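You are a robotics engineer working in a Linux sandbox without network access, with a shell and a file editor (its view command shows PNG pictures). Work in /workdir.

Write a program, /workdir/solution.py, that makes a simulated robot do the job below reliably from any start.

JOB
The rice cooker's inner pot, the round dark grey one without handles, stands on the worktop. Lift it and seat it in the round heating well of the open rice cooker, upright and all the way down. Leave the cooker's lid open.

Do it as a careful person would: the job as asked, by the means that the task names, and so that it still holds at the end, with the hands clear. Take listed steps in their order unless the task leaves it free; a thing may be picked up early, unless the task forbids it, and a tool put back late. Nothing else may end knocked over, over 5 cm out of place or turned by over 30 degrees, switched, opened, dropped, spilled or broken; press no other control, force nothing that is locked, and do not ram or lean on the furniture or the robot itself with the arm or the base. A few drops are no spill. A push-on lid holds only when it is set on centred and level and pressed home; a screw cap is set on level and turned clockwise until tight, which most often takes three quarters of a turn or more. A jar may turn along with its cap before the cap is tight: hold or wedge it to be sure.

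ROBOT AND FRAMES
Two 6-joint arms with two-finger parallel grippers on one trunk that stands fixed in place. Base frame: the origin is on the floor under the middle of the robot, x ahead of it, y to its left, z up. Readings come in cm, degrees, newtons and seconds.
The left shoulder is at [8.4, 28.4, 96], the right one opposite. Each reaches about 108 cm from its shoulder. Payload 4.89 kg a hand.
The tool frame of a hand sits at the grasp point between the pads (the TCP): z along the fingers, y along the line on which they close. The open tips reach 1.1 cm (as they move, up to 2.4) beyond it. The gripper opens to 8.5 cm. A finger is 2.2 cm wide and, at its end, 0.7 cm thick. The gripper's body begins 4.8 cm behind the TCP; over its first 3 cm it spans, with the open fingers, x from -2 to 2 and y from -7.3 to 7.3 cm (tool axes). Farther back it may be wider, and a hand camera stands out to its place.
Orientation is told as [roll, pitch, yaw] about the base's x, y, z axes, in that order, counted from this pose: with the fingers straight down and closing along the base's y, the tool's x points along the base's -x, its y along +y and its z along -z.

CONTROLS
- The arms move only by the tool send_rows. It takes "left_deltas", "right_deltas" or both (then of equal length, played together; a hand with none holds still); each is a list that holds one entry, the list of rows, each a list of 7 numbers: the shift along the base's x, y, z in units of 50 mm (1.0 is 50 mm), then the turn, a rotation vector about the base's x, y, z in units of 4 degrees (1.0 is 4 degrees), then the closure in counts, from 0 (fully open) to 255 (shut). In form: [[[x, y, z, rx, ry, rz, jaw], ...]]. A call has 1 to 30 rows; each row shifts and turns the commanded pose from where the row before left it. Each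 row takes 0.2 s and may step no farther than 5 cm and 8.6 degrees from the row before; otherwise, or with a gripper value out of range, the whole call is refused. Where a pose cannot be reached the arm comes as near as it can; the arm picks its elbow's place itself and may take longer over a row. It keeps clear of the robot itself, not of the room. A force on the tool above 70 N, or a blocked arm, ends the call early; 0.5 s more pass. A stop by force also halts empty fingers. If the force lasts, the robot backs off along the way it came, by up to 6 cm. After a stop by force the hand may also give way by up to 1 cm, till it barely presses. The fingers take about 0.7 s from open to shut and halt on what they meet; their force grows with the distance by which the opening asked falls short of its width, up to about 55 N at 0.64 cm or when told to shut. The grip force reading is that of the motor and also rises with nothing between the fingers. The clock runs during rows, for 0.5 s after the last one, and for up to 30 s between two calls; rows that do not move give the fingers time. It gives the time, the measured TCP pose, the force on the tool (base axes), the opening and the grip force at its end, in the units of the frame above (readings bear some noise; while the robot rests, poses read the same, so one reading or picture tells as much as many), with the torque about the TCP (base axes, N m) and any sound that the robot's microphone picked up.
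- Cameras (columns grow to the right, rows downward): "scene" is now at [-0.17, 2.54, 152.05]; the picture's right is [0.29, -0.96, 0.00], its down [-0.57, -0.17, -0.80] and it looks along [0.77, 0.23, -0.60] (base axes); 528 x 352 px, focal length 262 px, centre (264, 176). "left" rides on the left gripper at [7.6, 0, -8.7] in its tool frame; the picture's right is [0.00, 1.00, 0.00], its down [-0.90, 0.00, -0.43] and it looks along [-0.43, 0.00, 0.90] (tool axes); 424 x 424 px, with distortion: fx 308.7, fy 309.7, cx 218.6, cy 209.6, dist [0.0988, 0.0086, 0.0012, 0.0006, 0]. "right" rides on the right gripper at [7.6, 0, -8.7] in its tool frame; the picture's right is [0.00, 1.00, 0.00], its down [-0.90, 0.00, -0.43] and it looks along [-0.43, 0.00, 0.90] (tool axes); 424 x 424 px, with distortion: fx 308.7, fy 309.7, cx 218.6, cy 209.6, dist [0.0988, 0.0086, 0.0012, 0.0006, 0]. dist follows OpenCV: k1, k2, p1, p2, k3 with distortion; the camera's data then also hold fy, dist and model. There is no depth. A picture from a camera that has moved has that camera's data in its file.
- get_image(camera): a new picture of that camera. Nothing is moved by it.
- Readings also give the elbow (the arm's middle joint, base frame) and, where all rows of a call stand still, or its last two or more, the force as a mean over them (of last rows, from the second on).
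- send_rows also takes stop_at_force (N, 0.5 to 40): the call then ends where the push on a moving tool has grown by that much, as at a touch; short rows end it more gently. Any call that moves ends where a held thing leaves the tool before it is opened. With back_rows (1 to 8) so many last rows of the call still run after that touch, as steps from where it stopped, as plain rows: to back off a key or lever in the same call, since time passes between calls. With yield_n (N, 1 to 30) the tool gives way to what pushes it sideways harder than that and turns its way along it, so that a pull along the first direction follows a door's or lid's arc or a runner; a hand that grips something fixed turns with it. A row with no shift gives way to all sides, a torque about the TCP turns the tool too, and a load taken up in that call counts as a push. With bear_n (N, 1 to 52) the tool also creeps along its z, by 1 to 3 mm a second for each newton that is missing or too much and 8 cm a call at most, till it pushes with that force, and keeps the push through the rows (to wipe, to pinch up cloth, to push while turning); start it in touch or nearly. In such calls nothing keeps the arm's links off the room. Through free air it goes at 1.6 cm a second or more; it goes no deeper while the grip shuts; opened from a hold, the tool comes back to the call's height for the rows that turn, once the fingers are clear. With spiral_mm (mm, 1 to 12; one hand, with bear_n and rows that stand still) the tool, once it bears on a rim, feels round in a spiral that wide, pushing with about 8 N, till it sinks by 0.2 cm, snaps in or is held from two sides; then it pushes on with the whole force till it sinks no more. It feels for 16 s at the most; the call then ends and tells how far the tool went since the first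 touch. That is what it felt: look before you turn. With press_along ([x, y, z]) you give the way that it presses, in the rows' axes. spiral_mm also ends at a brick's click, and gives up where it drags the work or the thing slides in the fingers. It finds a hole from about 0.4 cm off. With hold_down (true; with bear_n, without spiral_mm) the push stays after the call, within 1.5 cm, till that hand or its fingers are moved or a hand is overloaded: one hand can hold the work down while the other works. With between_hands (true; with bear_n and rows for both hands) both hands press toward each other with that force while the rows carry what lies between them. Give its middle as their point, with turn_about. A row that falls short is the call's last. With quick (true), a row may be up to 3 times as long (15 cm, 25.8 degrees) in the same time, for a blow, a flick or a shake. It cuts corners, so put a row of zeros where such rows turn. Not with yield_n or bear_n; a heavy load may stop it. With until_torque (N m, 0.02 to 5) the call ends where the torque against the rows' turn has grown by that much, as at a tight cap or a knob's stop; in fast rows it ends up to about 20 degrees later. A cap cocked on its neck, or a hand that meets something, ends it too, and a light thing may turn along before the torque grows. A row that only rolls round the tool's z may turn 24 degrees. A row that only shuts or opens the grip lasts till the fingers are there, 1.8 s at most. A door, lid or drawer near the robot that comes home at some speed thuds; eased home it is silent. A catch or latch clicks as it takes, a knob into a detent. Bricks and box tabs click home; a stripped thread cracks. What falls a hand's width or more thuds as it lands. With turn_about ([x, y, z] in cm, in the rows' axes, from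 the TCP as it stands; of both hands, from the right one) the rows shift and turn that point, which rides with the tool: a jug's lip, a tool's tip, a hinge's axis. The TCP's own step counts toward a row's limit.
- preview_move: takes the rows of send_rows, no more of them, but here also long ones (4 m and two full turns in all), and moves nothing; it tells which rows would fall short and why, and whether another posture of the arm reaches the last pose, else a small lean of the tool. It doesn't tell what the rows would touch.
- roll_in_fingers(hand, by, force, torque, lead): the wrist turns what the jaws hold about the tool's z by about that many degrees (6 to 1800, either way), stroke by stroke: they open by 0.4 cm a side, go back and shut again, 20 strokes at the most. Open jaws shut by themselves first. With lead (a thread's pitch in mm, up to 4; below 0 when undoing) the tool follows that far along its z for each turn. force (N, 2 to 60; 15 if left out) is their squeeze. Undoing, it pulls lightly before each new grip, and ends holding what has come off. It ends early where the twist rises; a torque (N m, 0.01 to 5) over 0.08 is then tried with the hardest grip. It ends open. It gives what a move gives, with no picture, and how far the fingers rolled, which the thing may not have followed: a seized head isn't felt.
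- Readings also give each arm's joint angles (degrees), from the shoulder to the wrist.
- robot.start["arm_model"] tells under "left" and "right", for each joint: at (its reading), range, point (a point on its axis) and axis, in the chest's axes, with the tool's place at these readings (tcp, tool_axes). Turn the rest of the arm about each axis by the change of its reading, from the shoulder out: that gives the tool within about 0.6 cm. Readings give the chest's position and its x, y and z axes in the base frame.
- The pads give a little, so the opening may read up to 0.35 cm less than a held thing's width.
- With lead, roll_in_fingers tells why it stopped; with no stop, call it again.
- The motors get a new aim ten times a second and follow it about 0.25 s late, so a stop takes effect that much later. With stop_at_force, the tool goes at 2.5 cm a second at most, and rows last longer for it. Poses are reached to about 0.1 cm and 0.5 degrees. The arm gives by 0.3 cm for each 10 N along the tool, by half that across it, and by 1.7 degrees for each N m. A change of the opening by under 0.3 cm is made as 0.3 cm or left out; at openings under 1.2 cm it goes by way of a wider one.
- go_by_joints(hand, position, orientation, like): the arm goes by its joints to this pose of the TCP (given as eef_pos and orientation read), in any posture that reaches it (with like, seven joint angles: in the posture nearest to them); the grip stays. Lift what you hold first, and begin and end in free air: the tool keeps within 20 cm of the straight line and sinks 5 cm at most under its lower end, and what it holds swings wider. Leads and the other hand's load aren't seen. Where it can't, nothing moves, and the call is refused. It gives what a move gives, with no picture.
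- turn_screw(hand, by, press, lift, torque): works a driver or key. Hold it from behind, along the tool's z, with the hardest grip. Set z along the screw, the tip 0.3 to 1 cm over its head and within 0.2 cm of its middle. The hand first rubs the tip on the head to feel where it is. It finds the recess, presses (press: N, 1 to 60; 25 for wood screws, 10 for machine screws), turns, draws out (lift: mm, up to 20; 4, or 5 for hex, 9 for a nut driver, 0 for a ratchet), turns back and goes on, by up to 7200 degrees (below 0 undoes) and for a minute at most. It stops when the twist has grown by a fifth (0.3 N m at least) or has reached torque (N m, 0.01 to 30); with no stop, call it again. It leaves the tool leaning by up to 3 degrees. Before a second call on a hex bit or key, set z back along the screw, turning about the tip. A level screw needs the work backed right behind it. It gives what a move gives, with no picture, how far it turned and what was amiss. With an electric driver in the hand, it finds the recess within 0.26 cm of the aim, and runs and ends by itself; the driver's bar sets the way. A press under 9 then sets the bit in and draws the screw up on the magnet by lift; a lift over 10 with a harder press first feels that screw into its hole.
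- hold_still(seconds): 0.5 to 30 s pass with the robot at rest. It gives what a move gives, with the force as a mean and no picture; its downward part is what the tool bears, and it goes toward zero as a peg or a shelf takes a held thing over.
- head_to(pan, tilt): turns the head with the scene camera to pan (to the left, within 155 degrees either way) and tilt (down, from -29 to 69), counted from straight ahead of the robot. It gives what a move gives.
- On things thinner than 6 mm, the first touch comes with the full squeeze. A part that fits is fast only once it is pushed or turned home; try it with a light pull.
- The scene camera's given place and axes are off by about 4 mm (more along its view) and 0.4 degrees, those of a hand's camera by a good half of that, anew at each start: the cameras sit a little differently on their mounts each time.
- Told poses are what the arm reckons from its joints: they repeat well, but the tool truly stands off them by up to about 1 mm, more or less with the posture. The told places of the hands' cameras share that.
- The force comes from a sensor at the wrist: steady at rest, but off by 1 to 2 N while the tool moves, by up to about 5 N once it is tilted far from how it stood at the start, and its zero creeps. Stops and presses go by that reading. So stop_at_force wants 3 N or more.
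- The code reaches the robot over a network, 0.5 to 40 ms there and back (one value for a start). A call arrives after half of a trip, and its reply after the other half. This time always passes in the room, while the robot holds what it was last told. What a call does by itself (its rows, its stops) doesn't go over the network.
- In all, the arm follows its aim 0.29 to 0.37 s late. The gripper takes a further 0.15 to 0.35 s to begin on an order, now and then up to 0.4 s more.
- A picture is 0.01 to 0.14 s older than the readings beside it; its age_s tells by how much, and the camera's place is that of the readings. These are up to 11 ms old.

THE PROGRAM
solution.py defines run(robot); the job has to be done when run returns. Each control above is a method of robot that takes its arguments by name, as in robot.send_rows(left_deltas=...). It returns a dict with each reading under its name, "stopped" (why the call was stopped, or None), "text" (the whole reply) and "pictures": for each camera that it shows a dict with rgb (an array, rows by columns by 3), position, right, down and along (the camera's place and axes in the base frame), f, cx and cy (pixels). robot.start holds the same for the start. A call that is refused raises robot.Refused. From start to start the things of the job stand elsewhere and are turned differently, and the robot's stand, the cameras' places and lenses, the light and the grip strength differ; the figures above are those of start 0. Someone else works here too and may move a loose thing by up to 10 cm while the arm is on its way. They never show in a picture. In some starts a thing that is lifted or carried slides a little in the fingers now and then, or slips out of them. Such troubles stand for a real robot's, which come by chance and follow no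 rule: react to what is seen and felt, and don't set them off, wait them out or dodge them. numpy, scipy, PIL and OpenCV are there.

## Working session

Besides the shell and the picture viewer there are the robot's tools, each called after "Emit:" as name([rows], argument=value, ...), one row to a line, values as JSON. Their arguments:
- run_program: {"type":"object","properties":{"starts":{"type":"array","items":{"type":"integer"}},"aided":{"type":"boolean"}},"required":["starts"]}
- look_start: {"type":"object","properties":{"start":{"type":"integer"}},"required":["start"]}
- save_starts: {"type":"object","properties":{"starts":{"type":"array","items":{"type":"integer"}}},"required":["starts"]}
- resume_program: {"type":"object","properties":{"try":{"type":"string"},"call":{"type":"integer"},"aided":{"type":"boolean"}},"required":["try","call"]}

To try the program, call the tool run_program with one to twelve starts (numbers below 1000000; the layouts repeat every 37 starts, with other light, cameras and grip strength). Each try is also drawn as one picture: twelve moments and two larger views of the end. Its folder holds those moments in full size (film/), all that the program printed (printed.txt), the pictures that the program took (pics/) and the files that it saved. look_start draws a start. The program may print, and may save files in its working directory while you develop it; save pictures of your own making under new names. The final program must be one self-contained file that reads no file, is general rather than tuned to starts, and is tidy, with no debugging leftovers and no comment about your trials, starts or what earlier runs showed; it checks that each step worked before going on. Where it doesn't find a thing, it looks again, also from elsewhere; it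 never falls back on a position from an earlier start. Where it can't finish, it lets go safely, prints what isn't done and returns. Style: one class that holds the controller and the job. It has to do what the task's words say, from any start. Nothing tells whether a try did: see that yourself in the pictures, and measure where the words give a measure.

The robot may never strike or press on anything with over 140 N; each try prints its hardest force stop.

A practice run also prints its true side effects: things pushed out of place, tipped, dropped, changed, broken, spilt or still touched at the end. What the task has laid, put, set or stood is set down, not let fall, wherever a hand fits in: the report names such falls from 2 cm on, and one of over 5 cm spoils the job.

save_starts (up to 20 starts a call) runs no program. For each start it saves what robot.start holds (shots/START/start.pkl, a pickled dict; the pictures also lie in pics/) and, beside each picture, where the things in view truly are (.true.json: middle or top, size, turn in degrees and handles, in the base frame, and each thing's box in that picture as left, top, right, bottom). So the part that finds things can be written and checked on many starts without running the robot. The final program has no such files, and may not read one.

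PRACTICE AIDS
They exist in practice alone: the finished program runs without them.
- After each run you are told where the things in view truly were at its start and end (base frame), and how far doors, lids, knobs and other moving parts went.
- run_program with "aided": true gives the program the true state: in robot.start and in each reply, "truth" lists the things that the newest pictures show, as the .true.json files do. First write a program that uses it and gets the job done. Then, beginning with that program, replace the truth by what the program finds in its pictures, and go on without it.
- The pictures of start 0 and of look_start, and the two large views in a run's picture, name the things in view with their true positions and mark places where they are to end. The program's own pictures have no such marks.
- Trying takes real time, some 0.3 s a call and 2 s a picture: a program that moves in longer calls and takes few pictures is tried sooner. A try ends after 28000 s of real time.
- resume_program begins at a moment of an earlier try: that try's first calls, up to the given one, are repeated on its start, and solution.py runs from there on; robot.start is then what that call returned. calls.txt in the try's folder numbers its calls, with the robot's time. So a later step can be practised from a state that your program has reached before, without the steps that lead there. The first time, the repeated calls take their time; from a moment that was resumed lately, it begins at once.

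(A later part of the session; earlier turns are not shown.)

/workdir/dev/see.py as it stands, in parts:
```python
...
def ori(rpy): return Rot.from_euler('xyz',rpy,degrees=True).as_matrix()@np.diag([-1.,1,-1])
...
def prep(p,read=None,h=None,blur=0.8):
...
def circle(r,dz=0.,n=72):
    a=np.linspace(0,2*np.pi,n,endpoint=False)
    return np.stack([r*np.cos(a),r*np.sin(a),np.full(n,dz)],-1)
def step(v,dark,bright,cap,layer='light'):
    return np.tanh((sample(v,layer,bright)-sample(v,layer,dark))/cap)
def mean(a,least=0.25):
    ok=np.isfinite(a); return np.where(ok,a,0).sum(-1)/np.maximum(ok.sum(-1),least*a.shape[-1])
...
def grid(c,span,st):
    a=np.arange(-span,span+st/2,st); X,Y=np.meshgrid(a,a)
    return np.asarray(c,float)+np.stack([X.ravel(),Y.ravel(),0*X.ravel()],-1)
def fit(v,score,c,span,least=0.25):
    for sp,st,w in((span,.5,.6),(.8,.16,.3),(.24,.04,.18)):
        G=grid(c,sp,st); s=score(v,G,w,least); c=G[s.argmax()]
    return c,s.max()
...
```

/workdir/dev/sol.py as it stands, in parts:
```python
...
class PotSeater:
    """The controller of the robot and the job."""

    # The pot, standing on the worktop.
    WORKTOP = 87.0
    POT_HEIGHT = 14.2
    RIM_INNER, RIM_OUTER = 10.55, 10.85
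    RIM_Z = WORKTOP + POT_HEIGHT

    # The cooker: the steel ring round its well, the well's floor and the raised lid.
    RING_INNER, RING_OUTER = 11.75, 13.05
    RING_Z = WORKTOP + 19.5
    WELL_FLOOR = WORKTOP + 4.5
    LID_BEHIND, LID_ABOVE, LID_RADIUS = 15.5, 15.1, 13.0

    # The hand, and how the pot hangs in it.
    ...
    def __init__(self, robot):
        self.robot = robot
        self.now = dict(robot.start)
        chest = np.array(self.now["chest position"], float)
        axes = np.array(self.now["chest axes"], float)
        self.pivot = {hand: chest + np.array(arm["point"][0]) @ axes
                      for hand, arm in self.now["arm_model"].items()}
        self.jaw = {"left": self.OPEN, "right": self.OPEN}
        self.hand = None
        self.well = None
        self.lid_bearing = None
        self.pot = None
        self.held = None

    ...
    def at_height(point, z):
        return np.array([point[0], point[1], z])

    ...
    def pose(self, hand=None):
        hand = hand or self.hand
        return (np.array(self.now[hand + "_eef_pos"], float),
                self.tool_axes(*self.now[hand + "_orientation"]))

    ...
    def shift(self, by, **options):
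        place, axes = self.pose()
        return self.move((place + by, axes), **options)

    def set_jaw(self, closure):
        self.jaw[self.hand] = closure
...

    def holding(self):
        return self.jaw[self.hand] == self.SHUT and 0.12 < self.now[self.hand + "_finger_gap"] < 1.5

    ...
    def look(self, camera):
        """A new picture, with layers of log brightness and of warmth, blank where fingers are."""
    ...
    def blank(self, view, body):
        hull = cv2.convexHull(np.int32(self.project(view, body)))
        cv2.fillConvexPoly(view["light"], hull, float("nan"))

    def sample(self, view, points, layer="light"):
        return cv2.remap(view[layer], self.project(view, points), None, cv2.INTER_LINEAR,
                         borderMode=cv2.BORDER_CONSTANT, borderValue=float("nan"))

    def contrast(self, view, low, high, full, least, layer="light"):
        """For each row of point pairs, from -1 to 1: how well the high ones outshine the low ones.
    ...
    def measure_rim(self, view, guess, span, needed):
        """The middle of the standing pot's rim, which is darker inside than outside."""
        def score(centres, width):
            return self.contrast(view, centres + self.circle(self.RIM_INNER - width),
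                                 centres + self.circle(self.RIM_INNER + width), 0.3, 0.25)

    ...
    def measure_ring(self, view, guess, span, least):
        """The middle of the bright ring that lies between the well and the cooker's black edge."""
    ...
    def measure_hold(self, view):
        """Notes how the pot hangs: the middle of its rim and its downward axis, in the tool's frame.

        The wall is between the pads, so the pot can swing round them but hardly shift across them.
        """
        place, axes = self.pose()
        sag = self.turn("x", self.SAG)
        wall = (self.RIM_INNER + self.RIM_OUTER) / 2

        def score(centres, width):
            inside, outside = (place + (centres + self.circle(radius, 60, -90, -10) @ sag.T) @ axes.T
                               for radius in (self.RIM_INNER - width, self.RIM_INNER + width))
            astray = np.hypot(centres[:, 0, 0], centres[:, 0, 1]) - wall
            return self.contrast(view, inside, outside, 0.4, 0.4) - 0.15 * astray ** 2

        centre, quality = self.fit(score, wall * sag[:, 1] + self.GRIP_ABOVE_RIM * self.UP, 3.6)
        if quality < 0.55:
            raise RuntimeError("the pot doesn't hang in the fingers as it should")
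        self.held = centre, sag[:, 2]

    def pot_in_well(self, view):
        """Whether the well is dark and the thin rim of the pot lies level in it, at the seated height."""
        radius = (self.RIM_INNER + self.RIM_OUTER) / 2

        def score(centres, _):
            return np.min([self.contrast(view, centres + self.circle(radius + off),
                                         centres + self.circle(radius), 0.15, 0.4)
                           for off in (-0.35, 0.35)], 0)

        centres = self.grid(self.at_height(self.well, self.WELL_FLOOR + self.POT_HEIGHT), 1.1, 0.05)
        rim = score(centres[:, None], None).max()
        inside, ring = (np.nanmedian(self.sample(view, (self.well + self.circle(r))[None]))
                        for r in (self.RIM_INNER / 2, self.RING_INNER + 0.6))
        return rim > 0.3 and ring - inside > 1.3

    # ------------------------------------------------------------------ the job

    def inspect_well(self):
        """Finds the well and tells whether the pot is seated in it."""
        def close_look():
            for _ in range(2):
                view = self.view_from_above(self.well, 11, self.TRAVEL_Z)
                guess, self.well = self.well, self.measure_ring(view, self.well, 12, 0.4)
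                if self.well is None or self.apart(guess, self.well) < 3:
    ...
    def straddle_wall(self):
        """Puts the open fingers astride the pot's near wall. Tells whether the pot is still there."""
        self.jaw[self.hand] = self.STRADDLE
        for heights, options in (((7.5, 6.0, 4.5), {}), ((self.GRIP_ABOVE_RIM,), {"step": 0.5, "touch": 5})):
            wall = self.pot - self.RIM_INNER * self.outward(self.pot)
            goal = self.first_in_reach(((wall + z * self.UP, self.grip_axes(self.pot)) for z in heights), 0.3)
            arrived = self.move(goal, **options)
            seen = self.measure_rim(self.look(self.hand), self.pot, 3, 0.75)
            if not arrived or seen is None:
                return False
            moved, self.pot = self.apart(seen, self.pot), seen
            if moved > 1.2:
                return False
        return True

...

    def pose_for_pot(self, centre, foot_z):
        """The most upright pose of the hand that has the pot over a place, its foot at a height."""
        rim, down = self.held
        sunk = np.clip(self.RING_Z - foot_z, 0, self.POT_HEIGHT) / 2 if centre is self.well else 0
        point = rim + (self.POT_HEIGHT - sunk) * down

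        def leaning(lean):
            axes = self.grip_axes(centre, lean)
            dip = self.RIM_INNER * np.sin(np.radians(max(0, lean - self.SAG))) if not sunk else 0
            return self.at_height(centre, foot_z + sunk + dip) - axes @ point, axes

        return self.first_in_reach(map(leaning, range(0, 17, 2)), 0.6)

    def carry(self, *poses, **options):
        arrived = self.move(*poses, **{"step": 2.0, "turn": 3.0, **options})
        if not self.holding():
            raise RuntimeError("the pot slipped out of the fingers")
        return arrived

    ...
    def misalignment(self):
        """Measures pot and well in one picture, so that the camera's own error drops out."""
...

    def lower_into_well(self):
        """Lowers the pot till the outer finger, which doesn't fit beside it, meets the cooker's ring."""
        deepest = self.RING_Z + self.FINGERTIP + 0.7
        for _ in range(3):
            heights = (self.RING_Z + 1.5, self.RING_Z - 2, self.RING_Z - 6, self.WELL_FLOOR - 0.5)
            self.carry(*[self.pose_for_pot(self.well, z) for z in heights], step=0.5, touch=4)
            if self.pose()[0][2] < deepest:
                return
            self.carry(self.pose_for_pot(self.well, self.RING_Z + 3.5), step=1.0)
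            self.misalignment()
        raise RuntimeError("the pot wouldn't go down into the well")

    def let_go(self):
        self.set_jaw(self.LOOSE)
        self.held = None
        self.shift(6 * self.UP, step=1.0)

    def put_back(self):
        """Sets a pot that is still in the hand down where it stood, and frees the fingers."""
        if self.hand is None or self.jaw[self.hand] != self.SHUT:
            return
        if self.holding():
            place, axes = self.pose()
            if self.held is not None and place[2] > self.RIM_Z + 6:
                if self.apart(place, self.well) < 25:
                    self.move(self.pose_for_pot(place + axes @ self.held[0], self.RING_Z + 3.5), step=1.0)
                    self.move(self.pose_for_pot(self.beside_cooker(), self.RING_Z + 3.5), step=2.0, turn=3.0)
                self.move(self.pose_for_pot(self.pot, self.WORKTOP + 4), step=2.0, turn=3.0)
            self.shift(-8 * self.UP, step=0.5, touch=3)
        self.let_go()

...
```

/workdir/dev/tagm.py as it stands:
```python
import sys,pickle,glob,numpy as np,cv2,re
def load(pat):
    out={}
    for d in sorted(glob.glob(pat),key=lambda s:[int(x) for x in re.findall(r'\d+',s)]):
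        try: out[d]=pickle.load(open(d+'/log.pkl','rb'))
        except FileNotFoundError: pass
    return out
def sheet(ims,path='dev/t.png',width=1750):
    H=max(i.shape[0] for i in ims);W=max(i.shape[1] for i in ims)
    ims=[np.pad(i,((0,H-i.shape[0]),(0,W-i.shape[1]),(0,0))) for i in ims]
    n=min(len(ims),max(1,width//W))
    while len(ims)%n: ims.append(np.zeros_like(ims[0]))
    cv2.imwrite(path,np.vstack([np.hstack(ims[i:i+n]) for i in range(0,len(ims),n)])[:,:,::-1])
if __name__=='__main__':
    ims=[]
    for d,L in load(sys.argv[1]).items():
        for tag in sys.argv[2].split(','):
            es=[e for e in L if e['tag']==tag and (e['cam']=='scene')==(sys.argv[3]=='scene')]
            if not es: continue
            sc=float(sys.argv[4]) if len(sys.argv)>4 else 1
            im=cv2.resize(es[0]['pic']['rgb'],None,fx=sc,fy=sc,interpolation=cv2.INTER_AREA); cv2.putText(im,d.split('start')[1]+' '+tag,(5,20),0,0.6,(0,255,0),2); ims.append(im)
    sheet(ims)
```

```bash
cd /workdir; python3 dev/dump.py runs/010_start11 17 115 | grep -v "fit measure"
```

```text
18 send_rows straddle_wall t 21.7 [65.99, 11.41, 101.56] [0.0, -0.4, -117.2] F [0.1, -0.1, 0.6] T [0.0, 0.02, 0.0] gap 6.53  
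19 PIC left ['straddle_wall', 'take_pot'] pot ([75.8, 6.3, 94.1], 0, [87.0, 101.2]) cooker [90.1, 42.1]
20 send_rows set_jaw t 24.6 [66.0, 11.43, 101.59] [0.4, -0.4, -117.0] F [0.2, 0.9, 1.0] T [-0.09, -0.16, 0.16] gap 0.55  
21 PIC left ['take_pot', 'run'] pot ([75.3, 6.2, 94.1], 0, [87.0, 101.2]) cooker [90.1, 42.1]
22 send_rows bring_over_well t 26.3 [65.91, 11.39, 105.55] [0.0, -0.1, -117.2] F [-0.4, -0.1, -3.2] T [0.17, 0.24, -0.02] gap 0.55  
24 send_rows bring_over_well t 29.2 [70.09, 19.44, 124.86] [0.1, -0.2, -109.8] F [-0.2, 0.0, -3.4] T [0.14, 0.31, 0.01] gap 0.55  
25 PIC scene ['bring_over_well', 'run'] pot ([79.8, 15.5, 117.1], 2, [109.6, 124.6]) cooker [90.1, 42.1]
       spot_cooker bring_over_well [[92.0, 43.0, 106.5], 40.0]
26 PIC left ['bring_over_well', 'run'] pot ([79.8, 15.5, 117.1], 2, [109.6, 124.6]) cooker [90.1, 42.1]
27 short pose_for_pot
29 send_rows bring_over_well t 40.7 [79.48, 41.65, 124.7] [1.7, 0.1, -89.9] F [-0.1, -0.3, -3.1] T [0.06, 0.35, 0.0] gap 0.55  
30 PIC left ['misalignment', 'g'] pot ([90.2, 41.3, 117.2], 1, [110.0, 124.4]) cooker [90.1, 42.1]
       misalignment bring_over_well 0.37
35 send_rows lower_into_well t 45.6 [79.63, 42.0, 115.25] [0.2, 0.3, -90.2] F [-1.5, 1.6, -3.2] T [0.08, 0.39, 0.09] gap 0.55 stopped in row 22 (left hand): the force on the tool changed by as much as was asked; the  
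36 short pose_for_pot
38 send_rows lower_into_well t 48.3 [79.1, 41.8, 124.64] [1.7, -0.3, -90.1] F [-0.2, 0.2, -3.5] T [-0.04, 0.34, 0.0] gap 0.55  
39 PIC left ['misalignment', 'g'] pot ([89.8, 41.3, 117.1], 0, [110.0, 124.3]) cooker [90.1, 42.1]
       misalignment lower_into_well 0.25
44 send_rows lower_into_well t 55.1 [79.49, 42.05, 110.69] [0.2, 0.0, -89.6] F [-0.6, 2.3, -3.5] T [0.09, 0.44, 0.24] gap 0.55 stopped in row 30 (left hand): the force on the tool changed by as much as was asked; the  
45 short pose_for_pot
47 send_rows lower_into_well t 58.6 [79.18, 41.84, 124.51] [2.2, 0.0, -90.9] F [-0.1, -0.3, -3.3] T [0.04, 0.34, -0.02] gap 0.55  
48 PIC left ['misalignment', 'g'] pot ([89.9, 41.3, 117.1], 1, [109.8, 124.3]) cooker [90.1, 42.1]
       misalignment lower_into_well 0.3
53 send_rows lower_into_well t 64.8 [79.53, 42.0, 112.16] [-0.3, 0.1, -89.8] F [-0.7, 1.7, -3.4] T [0.01, 0.4, 0.14] gap 0.55 stopped in row 28 (left hand): the force on the tool changed by as much as was asked; the  
54 short pose_for_pot
56 send_rows lower_into_well t 68.2 [79.17, 41.94, 124.6] [2.2, -0.2, -90.1] F [-0.2, 0.2, -3.2] T [-0.04, 0.35, -0.02] gap 0.55  
57 PIC left ['misalignment', 'g'] pot ([90.0, 41.5, 117.2], 0, [110.0, 124.4]) cooker [90.1, 42.1]
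       misalignment lower_into_well 0.09
58 short pose_for_pot
60 send_rows put_back t 69.2 [79.12, 41.91, 124.61] [2.0, 0.0, -90.1] F [-0.5, 0.4, -3.4] T [-0.04, 0.31, -0.02] gap 0.55  
62 send_rows put_back t 73.3 [69.79, 19.52, 124.84] [-0.2, 0.2, -109.6] F [-0.2, 0.3, -3.2] T [0.07, 0.31, -0.01] gap 0.55  
64 send_rows put_back t 76.2 [66.53, 11.26, 105.93] [0.2, 0.1, -117.0] F [-0.1, 0.3, -3.0] T [0.12, 0.28, -0.01] gap 0.55  
65 send_rows put_back t 79.0 [66.55, 11.23, 101.59] [1.1, 0.0, -117.0] F [0.6, -0.3, -1.8] T [0.01, 0.04, -0.01] gap 0.55 stopped in row 11 (left hand): the force on the tool changed by as much as was asked; the  
66 send_rows set_jaw t 81.5 [66.56, 11.23, 101.58] [0.1, 0.1, -117.0] F [0.0, -0.2, 0.3] T [0.02, 0.0, -0.01] gap 1.07  
67 send_rows let_go t 83.3 [66.55, 11.22, 107.6] [0.1, 0.1, -117.0] F [0.0, 0.0, -0.1] T [-0.02, -0.02, -0.02] gap 1.07  
69 send_rows rise t 84.8 [66.53, 11.23, 121.89] [0.1, 0.1, -117.0] F [-0.3, 0.2, 0.3] T [-0.04, -0.06, -0.02] gap 1.07  
71 send_rows view_from_above t 89.1 [78.83, 41.83, 122.09] [0.0, 0.1, 0.2] F [-0.5, -0.1, 0.3] T [-0.02, -0.08, 0.0] gap 8.53  
72 PIC left ['view_from_above', 'close_look'] pot ([75.9, 6.0, 94.1], 0, [87.0, 101.2]) cooker [90.1, 42.1]Traceback (most recent call last):
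    return bound(*args, **kwds)
numpy._core._exceptions._UFuncOutputCastingError: Cannot cast ufunc 'multiply' output from dtype('float64') to dtype('bool') with casting rule 'same_kind'

During handling of the above exception, another exception occurred:

Traceback (most recent call last):
  File "/workdir/dev/dump.py", line 8, in <module>
    r=e['result']; print('      ',e['name'],e['caller'],[np.round(x,2).tolist() for x in r] if isinstance(r,tuple) else np.round(r,2) if r is not None else None); continue
                                                                                                                        ~~~~~~~~^^^^^
numpy._core._exceptions._UFuncOutputCastingError: Cannot cast ufunc 'multiply' output from dtype('float64') to dtype('bool') with casting rule 'same_kind'
```

```bash
cd /workdir; sed -i 's/else np.round(r,2) if r is not None else None/else r/' dev/dump.py; cat > dev/errs.py <<'E'
import sys; sys.path.insert(0,'dev')
from see import *; from tagm import *
E=[]
for d,L in load(sys.argv[1]).items():
    T={}; 
    for i,e in enumerate(L):
        if e['kind']=='get_image':
            pe=e
            for t in e['truth'] or []: T[t['name']]=t
        if e['kind']=='note' and e['name']=='misalignment' and 'rice cooker' in T:
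            hold=L[i-2]['result']; ring=L[i-1]['result']; h=pe['cam']
            p=np.array(pe['read'][h+'_eef_pos']);R=ori(pe['read'][h+'_orientation'])
            s=np.radians(1.8); mid=hold[0]+7.1*np.array([0,-np.sin(s),np.cos(s)])
            ct=R.T@(np.array(T['rice cooker pot']['centre'])-p)
            w=np.array(T['rice cooker']['centre'])-.1; yaw=T['rice cooker']['yaw']
            w=np.array(T['rice cooker']['centre'])-.14*np.array([np.cos(np.radians(yaw+90)),np.sin(np.radians(yaw+90)),0]); w[2]=106.5
            er=R.T@(ring[0]-w)
            print(d[-10:],'hold',ct.round(2),'err',(mid-ct).round(2),'ring err',er.round(2)[:2],'rel',((mid-ct)-er).round(2)[:2],'q',round(float(hold[1]),2),round(float(ring[1]),2),'gap',pe['read'][h+'_finger_gap']); E.append(((mid-ct)-er)[:2])
print(np.mean(E,0).round(2),np.std(E,0).round(2))
E
python3 dev/errs.py 'runs/010_*'; python3 dev/dump.py runs/010_start0 26 44; cat > dev/t8.py <<'E'
import sys; sys.path.insert(0,'dev')
from see import *; from tagm import *
def test(v,c):
    o=''
    for z in (105.7,):
      for r in (10.5,10.7,10.9):
        for off in (.25,.4):
            G=grid([c[0],c[1],z],1.1,.05)[:,None]
            a=step(v,G+circle(r-off,n=120),G+circle(r,n=120),.15); b=step(v,G+circle(r+off,n=120),G+circle(r,n=120),.15)
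            o+=f' {np.minimum(mean(a,.4),mean(b,.4)).max():.2f}'
    return o
for d,L in load('runs/009_*').items():
    T={}; o=d[-7:]
    for e in L:
        for t in e['truth'] or []: T[t['name']]=t
        if e['tag'] not in('well2','done'): continue
        v=prep(e['pic'],e['read'],e['cam'],.7)
        c,s=fit(v,ring_score,np.array([*(np.array(T['rice cooker']['centre'][:2])-.1),RING_Z]),2)
        o+=' |'+test(v,c)
    print(o)
E
python3 dev/t8.py
```

```text
010_start0 hold [-0.56 10.28  7.74] err [0.24 0.15 0.09] ring err [-0.01  0.12] rel [0.25 0.03] q 1.0 0.83 gap 0.28
010_start4 hold [ 1.05 10.36  8.  ] err [ 0.31 -0.09 -0.17] ring err [-0.44 -0.24] rel [0.75 0.15] q 0.99 0.87 gap 0.48
010_start4 hold [ 1.11 10.36  7.88] err [ 0.17 -0.13 -0.05] ring err [-0.44 -0.28] rel [0.61 0.15] q 0.99 0.87 gap 0.48
010_start4 hold [ 1.11 10.35  7.92] err [ 0.13 -0.12 -0.08] ring err [-0.48 -0.28] rel [0.61 0.16] q 0.99 0.85 gap 0.48
10_start11 hold [-0.38 10.49  7.81] err [ 0.3  -0.18  0.02] ring err [-0.16 -0.28] rel [0.46 0.1 ] q 0.99 0.84 gap 0.55
10_start11 hold [-0.44 10.47  7.86] err [ 0.36 -0.2  -0.02] ring err [-0.16 -0.28] rel [0.52 0.08] q 0.98 0.82 gap 0.55
10_start11 hold [-0.37 10.43  7.82] err [ 0.29 -0.16  0.02] ring err [-0.13 -0.28] rel [0.42 0.12] q 0.98 0.83 gap 0.55
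10_start11 hold [-0.4  10.54  7.81] err [ 0.32 -0.23  0.02] ring err [-0.12 -0.2 ] rel [ 0.44 -0.03] q 0.99 0.83 gap 0.55
10_start11 hold [-0.95 10.41  7.86] err [ 0.39 -0.18 -0.03] ring err [-0.12 -0.24] rel [0.51 0.06] q 0.98 0.83 gap 0.53
10_start11 hold [-0.97 10.47  7.82] err [ 0.41 -0.19  0.02] ring err [-0.08 -0.24] rel [0.49 0.05] q 0.99 0.84 gap 0.53
[0.51 0.09] [0.13 0.06]
26 PIC left ['bring_over_well', 'run'] pot ([78.2, 19.8, 117.2], 2, [109.7, 124.6]) cooker [85.1, 47.1]
       fit measure_hold [[-0.36, 10.69, 0.74], 0.99]
28 send_rows bring_over_well t 39.8 [74.59, 46.78, 124.82] [0.1, 0.0, -86.2] F [0.1, -0.2, -3.3] T [0.03, 0.37, 0.01] gap 0.28  
29 PIC left ['misalignment', 'g'] pot ([84.9, 46.9, 117.1], 2, [109.6, 124.6]) cooker [85.1, 47.1]
       fit measure_hold [[-0.32, 10.65, 0.74], 1.0]
       fit measure_ring [[85.12, 47.0, 106.5], 0.83]
       misalignment bring_over_well 0.327523892078498
34 send_rows lower_into_well t 46.6 [74.76, 46.73, 110.0] [0.2, 0.0, -86.2] F [-0.1, -0.2, -2.8] T [0.02, 0.34, 0.03] gap 0.28  
35 send_rows lower_into_well t 48.2 [74.73, 46.68, 108.27] [0.2, 0.0, -86.2] F [0.2, -0.1, -1.0] T [-0.04, 0.35, 0.01] gap 0.28 stopped in row 6 (left hand): the force on the tool changed by as much as was asked; the c 
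36 send_rows set_jaw t 50.7 [74.78, 46.68, 108.28] [0.3, 0.0, -86.3] F [1.9, 1.3, 0.5] T [0.0, -0.05, -0.03] gap 1.09  
37 send_rows let_go t 52.5 [74.77, 46.68, 114.28] [0.2, 0.0, -86.2] F [-0.1, 0.0, -0.1] T [-0.01, -0.01, -0.01] gap 1.09  
39 send_rows rise t 53.6 [74.74, 46.68, 122.0] [0.2, 0.0, -86.2] F [-0.2, 0.2, 0.1] T [-0.02, -0.03, -0.01] gap 1.09  
41 send_rows view_from_above t 56.8 [74.1, 46.34, 121.93] [-0.1, 0.1, 3.7] F [0.2, 0.2, 0.3] T [-0.03, 0.03, 0.01] gap 8.51  
42 PIC left ['view_from_above', 'close_look'] pot ([85.2, 46.9, 98.6], 0, [91.5, 105.8]) cooker [85.1, 47.1]
       fit measure_ring [[84.92, 47.2, 106.5], 0.74]
       pot_in_well inspect_well False
44 send_rows view_from_above t 60.0 [61.39, 2.47, 118.29] [0.3, -0.2, -35.4] F [0.3, 0.0, 0.1] T [-0.01, 0.06, -0.01] gap 8.51  
_start1 | -0.04 -0.07 -0.02 -0.06 -0.04 -0.10 | 0.29 0.26 0.51 0.38 0.24 0.11
_start2 | -0.05 -0.11 -0.06 -0.11 -0.07 -0.15 | 0.09 0.21 0.32 0.38 0.16 -0.01
_start3 | -0.02 -0.06 -0.02 -0.06 -0.03 -0.07 | 0.23 0.31 0.22 0.08 0.31 0.34
_start4 | 0.06 -0.04 0.03 -0.02 0.09 0.03 | 0.21 0.26 0.41 0.39 0.28 0.12
_start5 | -0.06 -0.12 -0.06 -0.10 -0.05 -0.11 | 0.34 0.23 0.32 0.31 0.39 0.35
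_start6 | 0.01 0.01 0.01 0.02 -0.00 0.01 | 0.13 0.17 0.20 0.09 0.07 0.17
_start7 | -0.06 -0.12 -0.07 -0.13 -0.10 -0.18 | 0.32 0.27 0.23 0.30 0.29 0.19
_start8 | 0.08 0.04 0.07 0.02 0.05 -0.05 | 0.36 0.33 0.37 0.17 0.03 -0.08
_start9 | 0.05 0.04 0.06 0.05 0.04 0.03 | 0.20 0.23 0.33 0.25 0.10 0.23
start10 | 0.00 0.00 0.05 0.05 0.06 0.07 | 0.04 -0.11 0.13 0.16 0.22 0.12
start11 | -0.04 -0.10 -0.07 -0.11 -0.08 -0.16 | 0.13 0.22 0.31 0.36 0.03 -0.08
start12 | -0.01 -0.06 -0.01 -0.06 -0.03 -0.12 | 0.06 -0.16 -0.01 0.05 0.12 0.05
```

```bash
cd /workdir; cat > dev/off.py <<'E'
import sys; sys.path.insert(0,'dev')
import numpy as np,pickle,cv2
from tagm import load,sheet
from sol import PotSeater
START=pickle.load(open('shots/0/start.pkl','rb'))
class Fake:
    Refused=KeyError
    def __init__(s,e): s.start={**START,**e['read']}; s.e=e
    def get_image(s,camera): return {'pictures':{camera:s.e['pic']}}
def mk(e,**k):
    p=PotSeater(Fake(e)); p.hand=e['cam'] if e['cam']!='scene' else 'left'
    for a,b in k.items(): setattr(p,a,b)
    return p
def pics(pats,pred):
    for pat in pats.split(','):
      for d,L in load(pat).items():
        T={}
        for e in L:
            if 'pic' not in e: continue
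            for t in e['truth'] or []: T[t['name']]=t
            if pred(e): yield d,e,dict(T)
def well(T):
    c=T['rice cooker']; a=np.radians(c['yaw']+90)
    return np.array([c['centre'][0]-.14*np.cos(a),c['centre'][1]-.14*np.sin(a),106.5])
E
python3 - <<'E'
s=open('/workdir/dev/sol.py').read()
s=s.replace("""        wall = (self.RIM_INNER + self.RIM_OUTER) / 2

        def score""","""
        def score""").replace("centres[:, 0, 1]) - wall","centres[:, 0, 1]) - self.WALL").replace("wall * sag[:, 1]","self.WALL * sag[:, 1]").replace("    RIM_Z = WORKTOP","    WALL = 10.55\n    RIM_Z = WORKTOP")
open('/workdir/dev/sol.py','w').write(s)
E
cat > dev/c1.py <<'E'
from off import *
P=list(pics(sys.argv[1],lambda e:e['cam']!='scene' and (e['tag']=='over' or 'misalignment' in e['tag'])))
for kw in eval(sys.argv[2]):
    E=[]
    for d,e,T in P:
        if 'rice cooker' not in T: continue
        p=mk(e,**kw); w=well(T); p.well=w+[.5,-.5,0]
        try: p.misalignment()
        except RuntimeError as x: print(d,x); continue
        pl,R=p.pose(); ct=R.T@(np.array(T['rice cooker pot']['centre'])-pl); mid=p.held[0]+7.1*p.held[1]; er=R.T@(p.well-w)
        E.append([*(mid-ct)[:2],*er[:2],*((mid-ct)-er)[:2]])
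    print(kw,len(E),np.mean(E,0).round(2),np.std(E,0).round(2),np.abs(np.array(E)[:,4:]).max(0).round(2))
E
python3 dev/c1.py 'runs/009_*,runs/010_*' '[dict(RIM_INNER=a,WALL=b) for a in(10.55,10.65,10.75) for b in (10.45,10.55)]+[dict(RIM_INNER=10.65,RING_INNER=a,RING_OUTER=b) for a,b in((11.75,12.9),(11.85,13.05),(11.85,12.9),(11.65,12.9),(11.85,13.2))]'
```

```text
{'RIM_INNER': 10.55, 'WALL': 10.45} 23 [ 0.1  -0.22 -0.12 -0.17  0.22 -0.05] [0.21 0.1  0.23 0.14 0.19 0.08] [0.46 0.2 ]
{'RIM_INNER': 10.55, 'WALL': 10.55} 23 [ 0.16 -0.18 -0.12 -0.18  0.28 -0.  ] [0.2  0.12 0.23 0.15 0.18 0.07] [0.54 0.15]
{'RIM_INNER': 10.65, 'WALL': 10.45} 23 [-0.02 -0.19 -0.12 -0.17  0.1  -0.02] [0.2  0.1  0.23 0.15 0.19 0.07] [0.34 0.16]
{'RIM_INNER': 10.65, 'WALL': 10.55} 23 [ 0.05 -0.13 -0.12 -0.18  0.16  0.05] [0.21 0.11 0.23 0.15 0.19 0.08] [0.42 0.15]
{'RIM_INNER': 10.75, 'WALL': 10.45} 23 [-0.17 -0.17 -0.12 -0.17 -0.05 -0.  ] [0.21 0.12 0.24 0.15 0.18 0.07] [0.48 0.13]
{'RIM_INNER': 10.75, 'WALL': 10.55} 23 [-0.08 -0.1  -0.11 -0.17  0.04  0.07] [0.21 0.1  0.24 0.15 0.21 0.08] [0.48 0.19]
{'RIM_INNER': 10.65, 'RING_INNER': 11.75, 'RING_OUTER': 12.9} 23 [ 0.05 -0.13 -0.14 -0.26  0.19  0.13] [0.21 0.11 0.24 0.14 0.19 0.1 ] [0.53 0.41]
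{'RIM_INNER': 10.65, 'RING_INNER': 11.85, 'RING_OUTER': 13.05} 23 [ 0.05 -0.13 -0.2  -0.12  0.24 -0.01] [0.21 0.11 0.24 0.15 0.19 0.08] [0.57 0.16]
{'RIM_INNER': 10.65, 'RING_INNER': 11.85, 'RING_OUTER': 12.9} 23 [ 0.05 -0.13 -0.01 -0.37  0.05  0.24] [0.21 0.11 0.27 0.16 0.25 0.09] [0.5  0.39]
{'RIM_INNER': 10.65, 'RING_INNER': 11.65, 'RING_OUTER': 12.9} 23 [ 0.05 -0.13 -0.09 -0.3   0.14  0.17] [0.21 0.11 0.24 0.14 0.19 0.08] [0.42 0.29]
{'RIM_INNER': 10.65, 'RING_INNER': 11.85, 'RING_OUTER': 13.2} 23 [ 0.05 -0.13 -0.14 -0.05  0.19 -0.08] [0.21 0.11 0.24 0.14 0.17 0.07] [0.44 0.22]
```

```bash
cd /workdir; cat > dev/t8.py <<'E'
from off import *
def test(p,v):
    o=[]
    for off,full in((.3,.15),(.35,.1),(.4,.2)):
        best=(-1,0)
        for z in np.arange(104,107.6,.25):
            c=p.well.copy(); c[2]=z
            # keep the line of sight through the nominal centre
            cam=v['position']; c=cam+(np.array([*p.well[:2],105.7])-cam)*(z-cam[2])/(105.7-cam[2])
            G=p.grid(c,1.0,.08)[:,None]
            s=np.min([p.contrast(v,G+p.circle(10.8+k),G+p.circle(10.8),full,.4) for k in(-off,off)],0).max()
            best=max(best,(s,z))
        o.append('%.2f@%.1f'%best)
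    inside, ring = (np.nanmedian(p.sample(v, (p.well + p.circle(r))[None])) for r in (5.9, 12.35))
    return ' '.join(o)+' dark %.2f'%(ring-inside)
last=None
for d,e,T in pics('runs/009_*,runs/010_start4',lambda e:e['tag'] in('well2','done') or e['tag'].endswith('close_look/inspect_well')):
    p=mk(e); v=p.look(e['cam']); p.well=p.measure_ring(v,well(T),3,.4)
    print(('\n'+d[-7:] if d!=last else ''),test(p,v),end=' |'); last=d
E
python3 dev/t8.py | cut -c1-150
```

```text
_start1 0.05@107.5 -0.01@107.5 0.09@107.5 dark 1.20 | 0.42@105.5 0.39@105.8 0.36@105.5 dark 1.83 |
_start2 0.08@107.5 0.02@107.5 0.10@107.5 dark 1.27 | 0.38@104.5 0.40@105.5 0.37@107.2 dark 1.92 |
_start3 0.06@107.2 -0.03@104.5 0.05@107.2 dark 1.15 | 0.44@106.2 0.45@106.2 0.36@106.2 dark 1.82 |
_start4 0.10@107.5 0.05@104.0 0.12@107.5 dark 1.35 | 0.42@105.5 0.44@107.2 0.41@107.2 dark 1.99 |
_start5 0.01@107.5 -0.08@107.5 0.04@107.5 dark 1.15 | 0.35@105.8 0.42@107.2 0.40@107.2 dark 1.84 |
_start6 0.17@107.5 0.16@107.5 0.20@107.5 dark 1.13 | 0.29@106.5 0.30@106.2 0.27@106.2 dark 2.06 |
_start7 0.06@107.5 -0.00@107.5 0.10@107.5 dark 1.23 | 0.37@104.8 0.40@104.8 0.36@107.5 dark 1.84 |
_start8 0.07@107.5 0.07@107.5 0.14@107.5 dark 1.22 | 0.46@105.2 0.43@105.2 0.36@105.2 dark 1.80 |
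_start9 0.13@107.5 0.12@107.2 0.16@107.5 dark 1.27 | 0.30@105.5 0.34@105.2 0.29@105.2 dark 2.17 |
start10 0.11@107.5 0.07@106.0 0.14@107.5 dark 1.43 | 0.23@107.5 0.27@107.5 0.25@107.5 dark 2.19 |
start11 0.12@107.5 0.07@107.5 0.17@107.5 dark 1.20 | 0.38@104.5 0.40@107.2 0.38@107.2 dark 1.83 |
start12 0.10@107.5 0.05@107.5 0.14@107.5 dark 1.25 | 0.19@107.5 0.21@107.5 0.22@107.5 dark 1.93 |
_start4 0.11@107.5 0.10@107.5 0.15@107.5 dark 1.26 | 0.32@107.5 0.31@107.0 0.31@107.5 dark 1.95 | 0.26@107.5 0.28@107.2 0.30@107.0 dark 1.95 | 0.26@10
```

```bash
cd /workdir; cat > dev/t9.py <<'E'
from off import *
ims=[]
for d,e,T in pics('runs/009_*',lambda e:e['tag'] in('done',)):
    p=mk(e); v=p.look(e['cam']); w=p.measure_ring(v,well(T),3,.4)
    c=w+np.array(T['rice cooker pot']['centre'])-well(T); c[2]=105.75
    P=np.stack([c+p.circle(r,860) for r in np.arange(9.2,12.4,.02)])
    L=p.sample(v,P); L=np.nan_to_num(L-np.nanmedian(L[:40]),nan=-1)
    im=np.uint8(np.clip((L+.8)*130,0,255)); im=np.dstack([im]*3)
    im[int((10.8-9.2)/.02),::12]=(255,0,0); ims.append(im)
sheet(ims)
E
python3 dev/t9.py
```

```text
(no output)
```

View /workdir/dev/t.png

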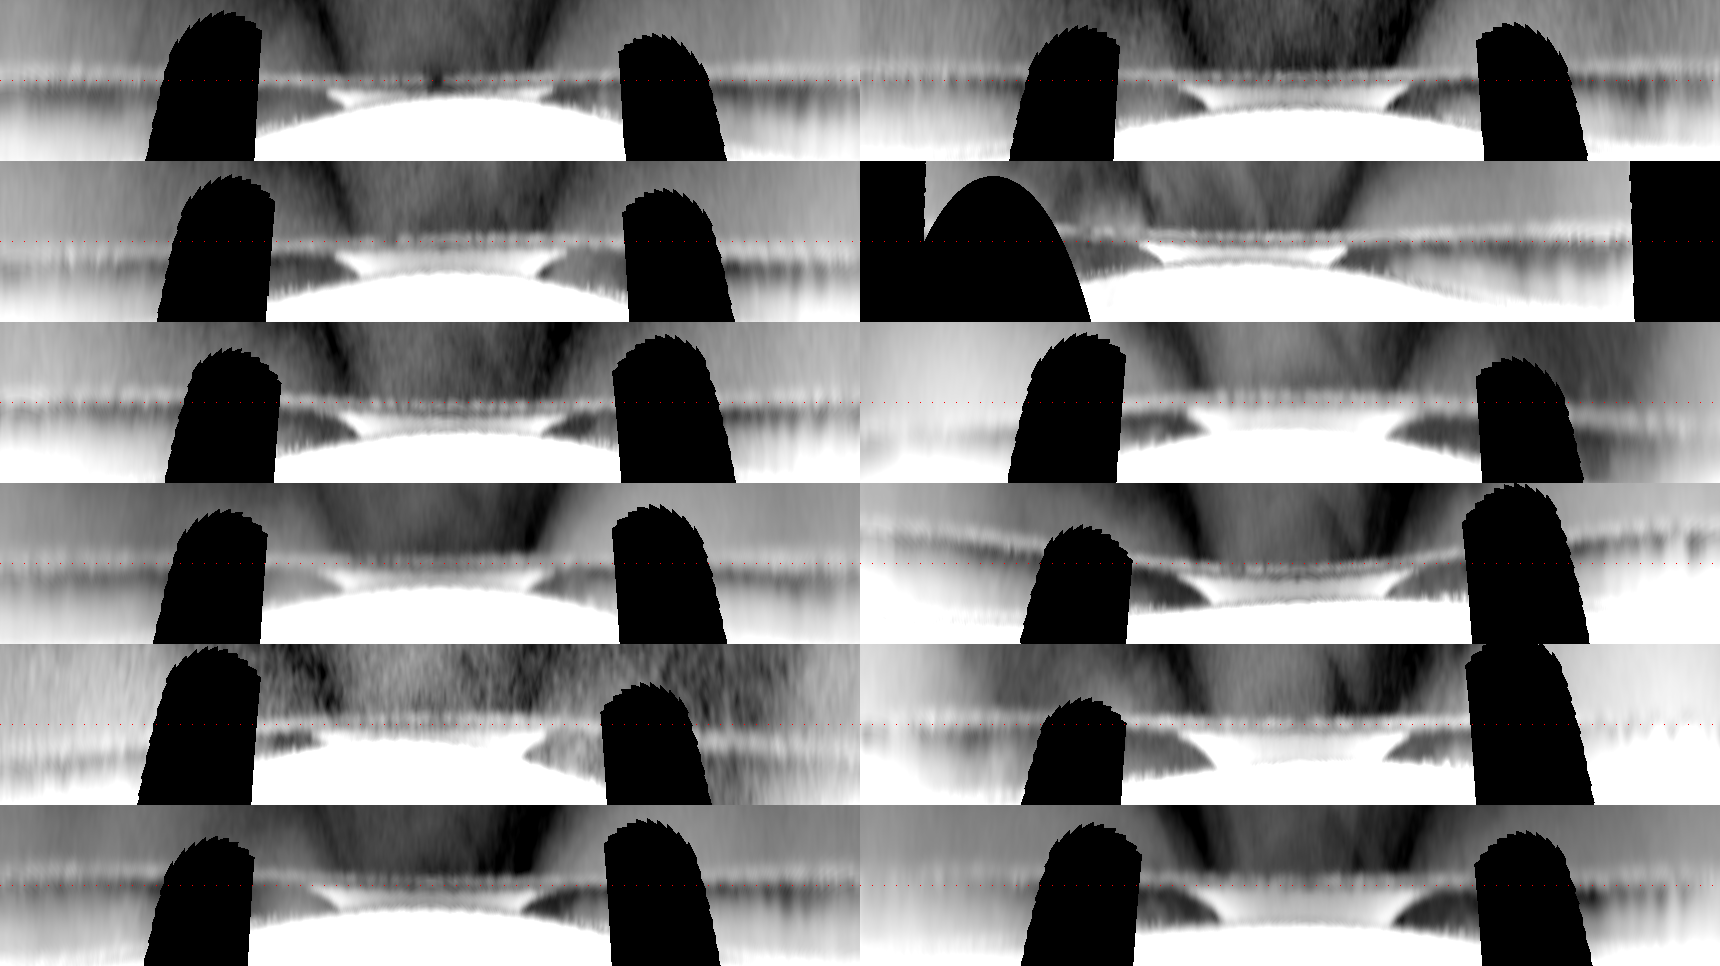

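```bash
cd /workdir; python3 - <<'E'
import re
s=open('dev/sol.py').read()
s=s.replace("RIM_INNER, RIM_OUTER = 10.55, 10.85\n    WALL = 10.55","RIM_INNER, RIM_OUTER = 10.65, 10.9\n    WALL = 10.5")
a=s.index("    def pot_in_well"); b=s.index("    # ------------------------------------------------------------------ the job")
s=s[:a]+'''    def pot_in_well(self, view):
        """Whether the well is darker than when it was empty, with nothing sticking out over its ring."""
        def light(*radii):
            return self.sample(view, np.stack([self.well + self.circle(radius) for radius in radii]))

        ring, inside = light(self.RING_INNER + 0.5), np.nanmedian(light(3, 6, 8.5))
        shade = np.nanmedian(ring) - inside
        if self.empty_shade is None:
            self.empty_shade = shade
        covered = np.sum(ring - inside < shade / 3) / np.isfinite(ring).sum()
        return shade > self.empty_shade + 0.3 and covered < 0.08

'''+s[b:]
s=s.replace("        self.pot = None\n        self.held","        self.empty_shade = None\n        self.pot = None\n        self.held")
a=s.index("    def lower_into_well"); b=s.index("    def let_go")
s=s[:a]+'''    def lower_into_well(self):
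        """Lowers the pot in stages, giving way to the well's wall, till the fingers meet the ring.

        The outer finger doesn't fit between pot and well, so the pot can't be held any deeper.
        """
        unloaded = self.steady_force()
        foot_z = self.RING_Z + 1
        for _ in range(14):
            arrived = self.carry(self.pose_for_pot(self.well, foot_z), step=0.5, touch=4)
            if self.pose()[0][2] < self.RING_Z + self.FINGERTIP + 0.6:
                return
            if arrived:
                foot_z = max(foot_z - 3, self.WELL_FLOOR - 1)
            elif self.pot_point(self.POT_HEIGHT)[2] > self.RING_Z - 1.5:
                self.carry(self.pose_for_pot(self.well, self.RING_Z + 3.5), step=1.0)
                self.misalignment()
                continue
            push = self.at_height(self.steady_force() - unloaded, 0)
            size = np.linalg.norm(push)
            if size > 0.6:
                self.well = self.well + push * min(0.15, 0.4 / size)
        raise RuntimeError("the pot wouldn't go down into the well")

'''+s[b:]
s=s.replace('''    def holding(self):''','''    def steady_force(self):
        self.now.update(self.robot.hold_still(seconds=0.8))
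        return np.array(self.now[self.hand + "_mean force"], float)

    def holding(self):''')
s=s.replace('''        place, axes = self.pose()
        rim, foot = (place + axes @ (self.held[0] + depth * self.held[1]) for depth in (0, self.POT_HEIGHT))
        self.blank(view, np.vstack([end + self.circle(self.RIM_INNER) @ axes.T for end in (rim, foot)]))
''','''        rim, foot = self.pot_point(0), self.pot_point(self.POT_HEIGHT)
        round_wall = self.circle(self.WALL) @ self.pose()[1].T
        self.blank(view, np.vstack([rim + round_wall, foot + round_wall]))
''')
s=s.replace('''    def pose_for_pot(''','''    def pot_point(self, depth):
        """The point on the held pot's axis at a depth below its rim."""
        place, axes = self.pose()
        return place + axes @ (self.held[0] + depth * self.held[1])

    def pose_for_pot(''')
s=s.replace("self.pose_for_pot(place + axes @ self.held[0], ","self.pose_for_pot(self.pot_point(self.POT_HEIGHT), ").replace("            place, axes = self.pose()\n            if self.held is not None","            place = self.pose()[0]\n            if self.held is not None")
s=s.replace("wall = self.pot - self.RIM_INNER * self.outward","wall = self.pot - self.WALL * self.outward")
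open('dev/sol.py','w').write(s)
E
python3 dev/c1.py 'runs/009_*,runs/010_*' '[{}]'; cat > dev/t8.py <<'E'
from off import *
last=None
for d,e,T in pics(sys.argv[1],lambda e:e['tag'] in('well2','done') or e['tag'].endswith('close_look/inspect_well')):
    p=mk(e); v=p.look(e['cam']); p.well=p.measure_ring(v,well(T) if 'rice cooker' in T else np.array([93.3,-33.9,106.5]),3,.4)
    if p.well is None: print('none'); continue
    light=lambda *r:p.sample(v,np.stack([p.well+p.circle(x) for x in r]))
    ring,inside=light(12.25),np.nanmedian(light(3,6,8.5)); shade=np.nanmedian(ring)-inside
    print(('\n'+d[-7:] if d!=last else ''),'%.2f %.2f'%(shade,np.sum(ring - inside < shade / 3) / np.isfinite(ring).sum()),end=' |'); last=d
E
python3 dev/t8.py 'runs/009_*,runs/010_*'; cat dev/sol.py dev/harness.py > solution.py
```

```text
{} 23 [ 0.01 -0.16 -0.13 -0.18  0.14  0.02] [0.22 0.11 0.23 0.14 0.18 0.08] [0.42 0.16]

_start1 1.13 0.00 | 1.80 0.00 |
_start2 1.15 0.00 | 1.93 0.00 |
_start3 1.01 0.00 | 1.73 0.00 |
_start4 1.15 0.00 | 1.82 0.00 |
_start5 1.08 0.00 | 1.82 0.00 |
_start6 1.15 0.00 | 2.09 0.00 |
_start7 1.16 0.00 | 1.81 0.00 |
_start8 1.22 0.00 | 1.94 0.00 |
_start9 1.33 0.00 | 2.22 0.00 |
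start10 1.38 0.00 | 2.13 0.00 |
start11 1.19 0.00 | 1.82 0.00 |
start12 1.11 0.00 | 1.83 0.00 |
_start0 1.10 0.00 | 1.73 0.00 | 1.72 0.00 | 1.71 0.00 | 1.71 0.00 | 1.69 0.00 | 1.72 0.00 |
_start4 1.16 0.12 | 1.90 0.00 | 1.88 0.00 | 1.87 0.00 | 1.90 0.00 | 1.87 0.00 | 1.89 0.00 |
start11 1.15 0.00 | 1.19 0.00 | 1.81 0.00 |
```

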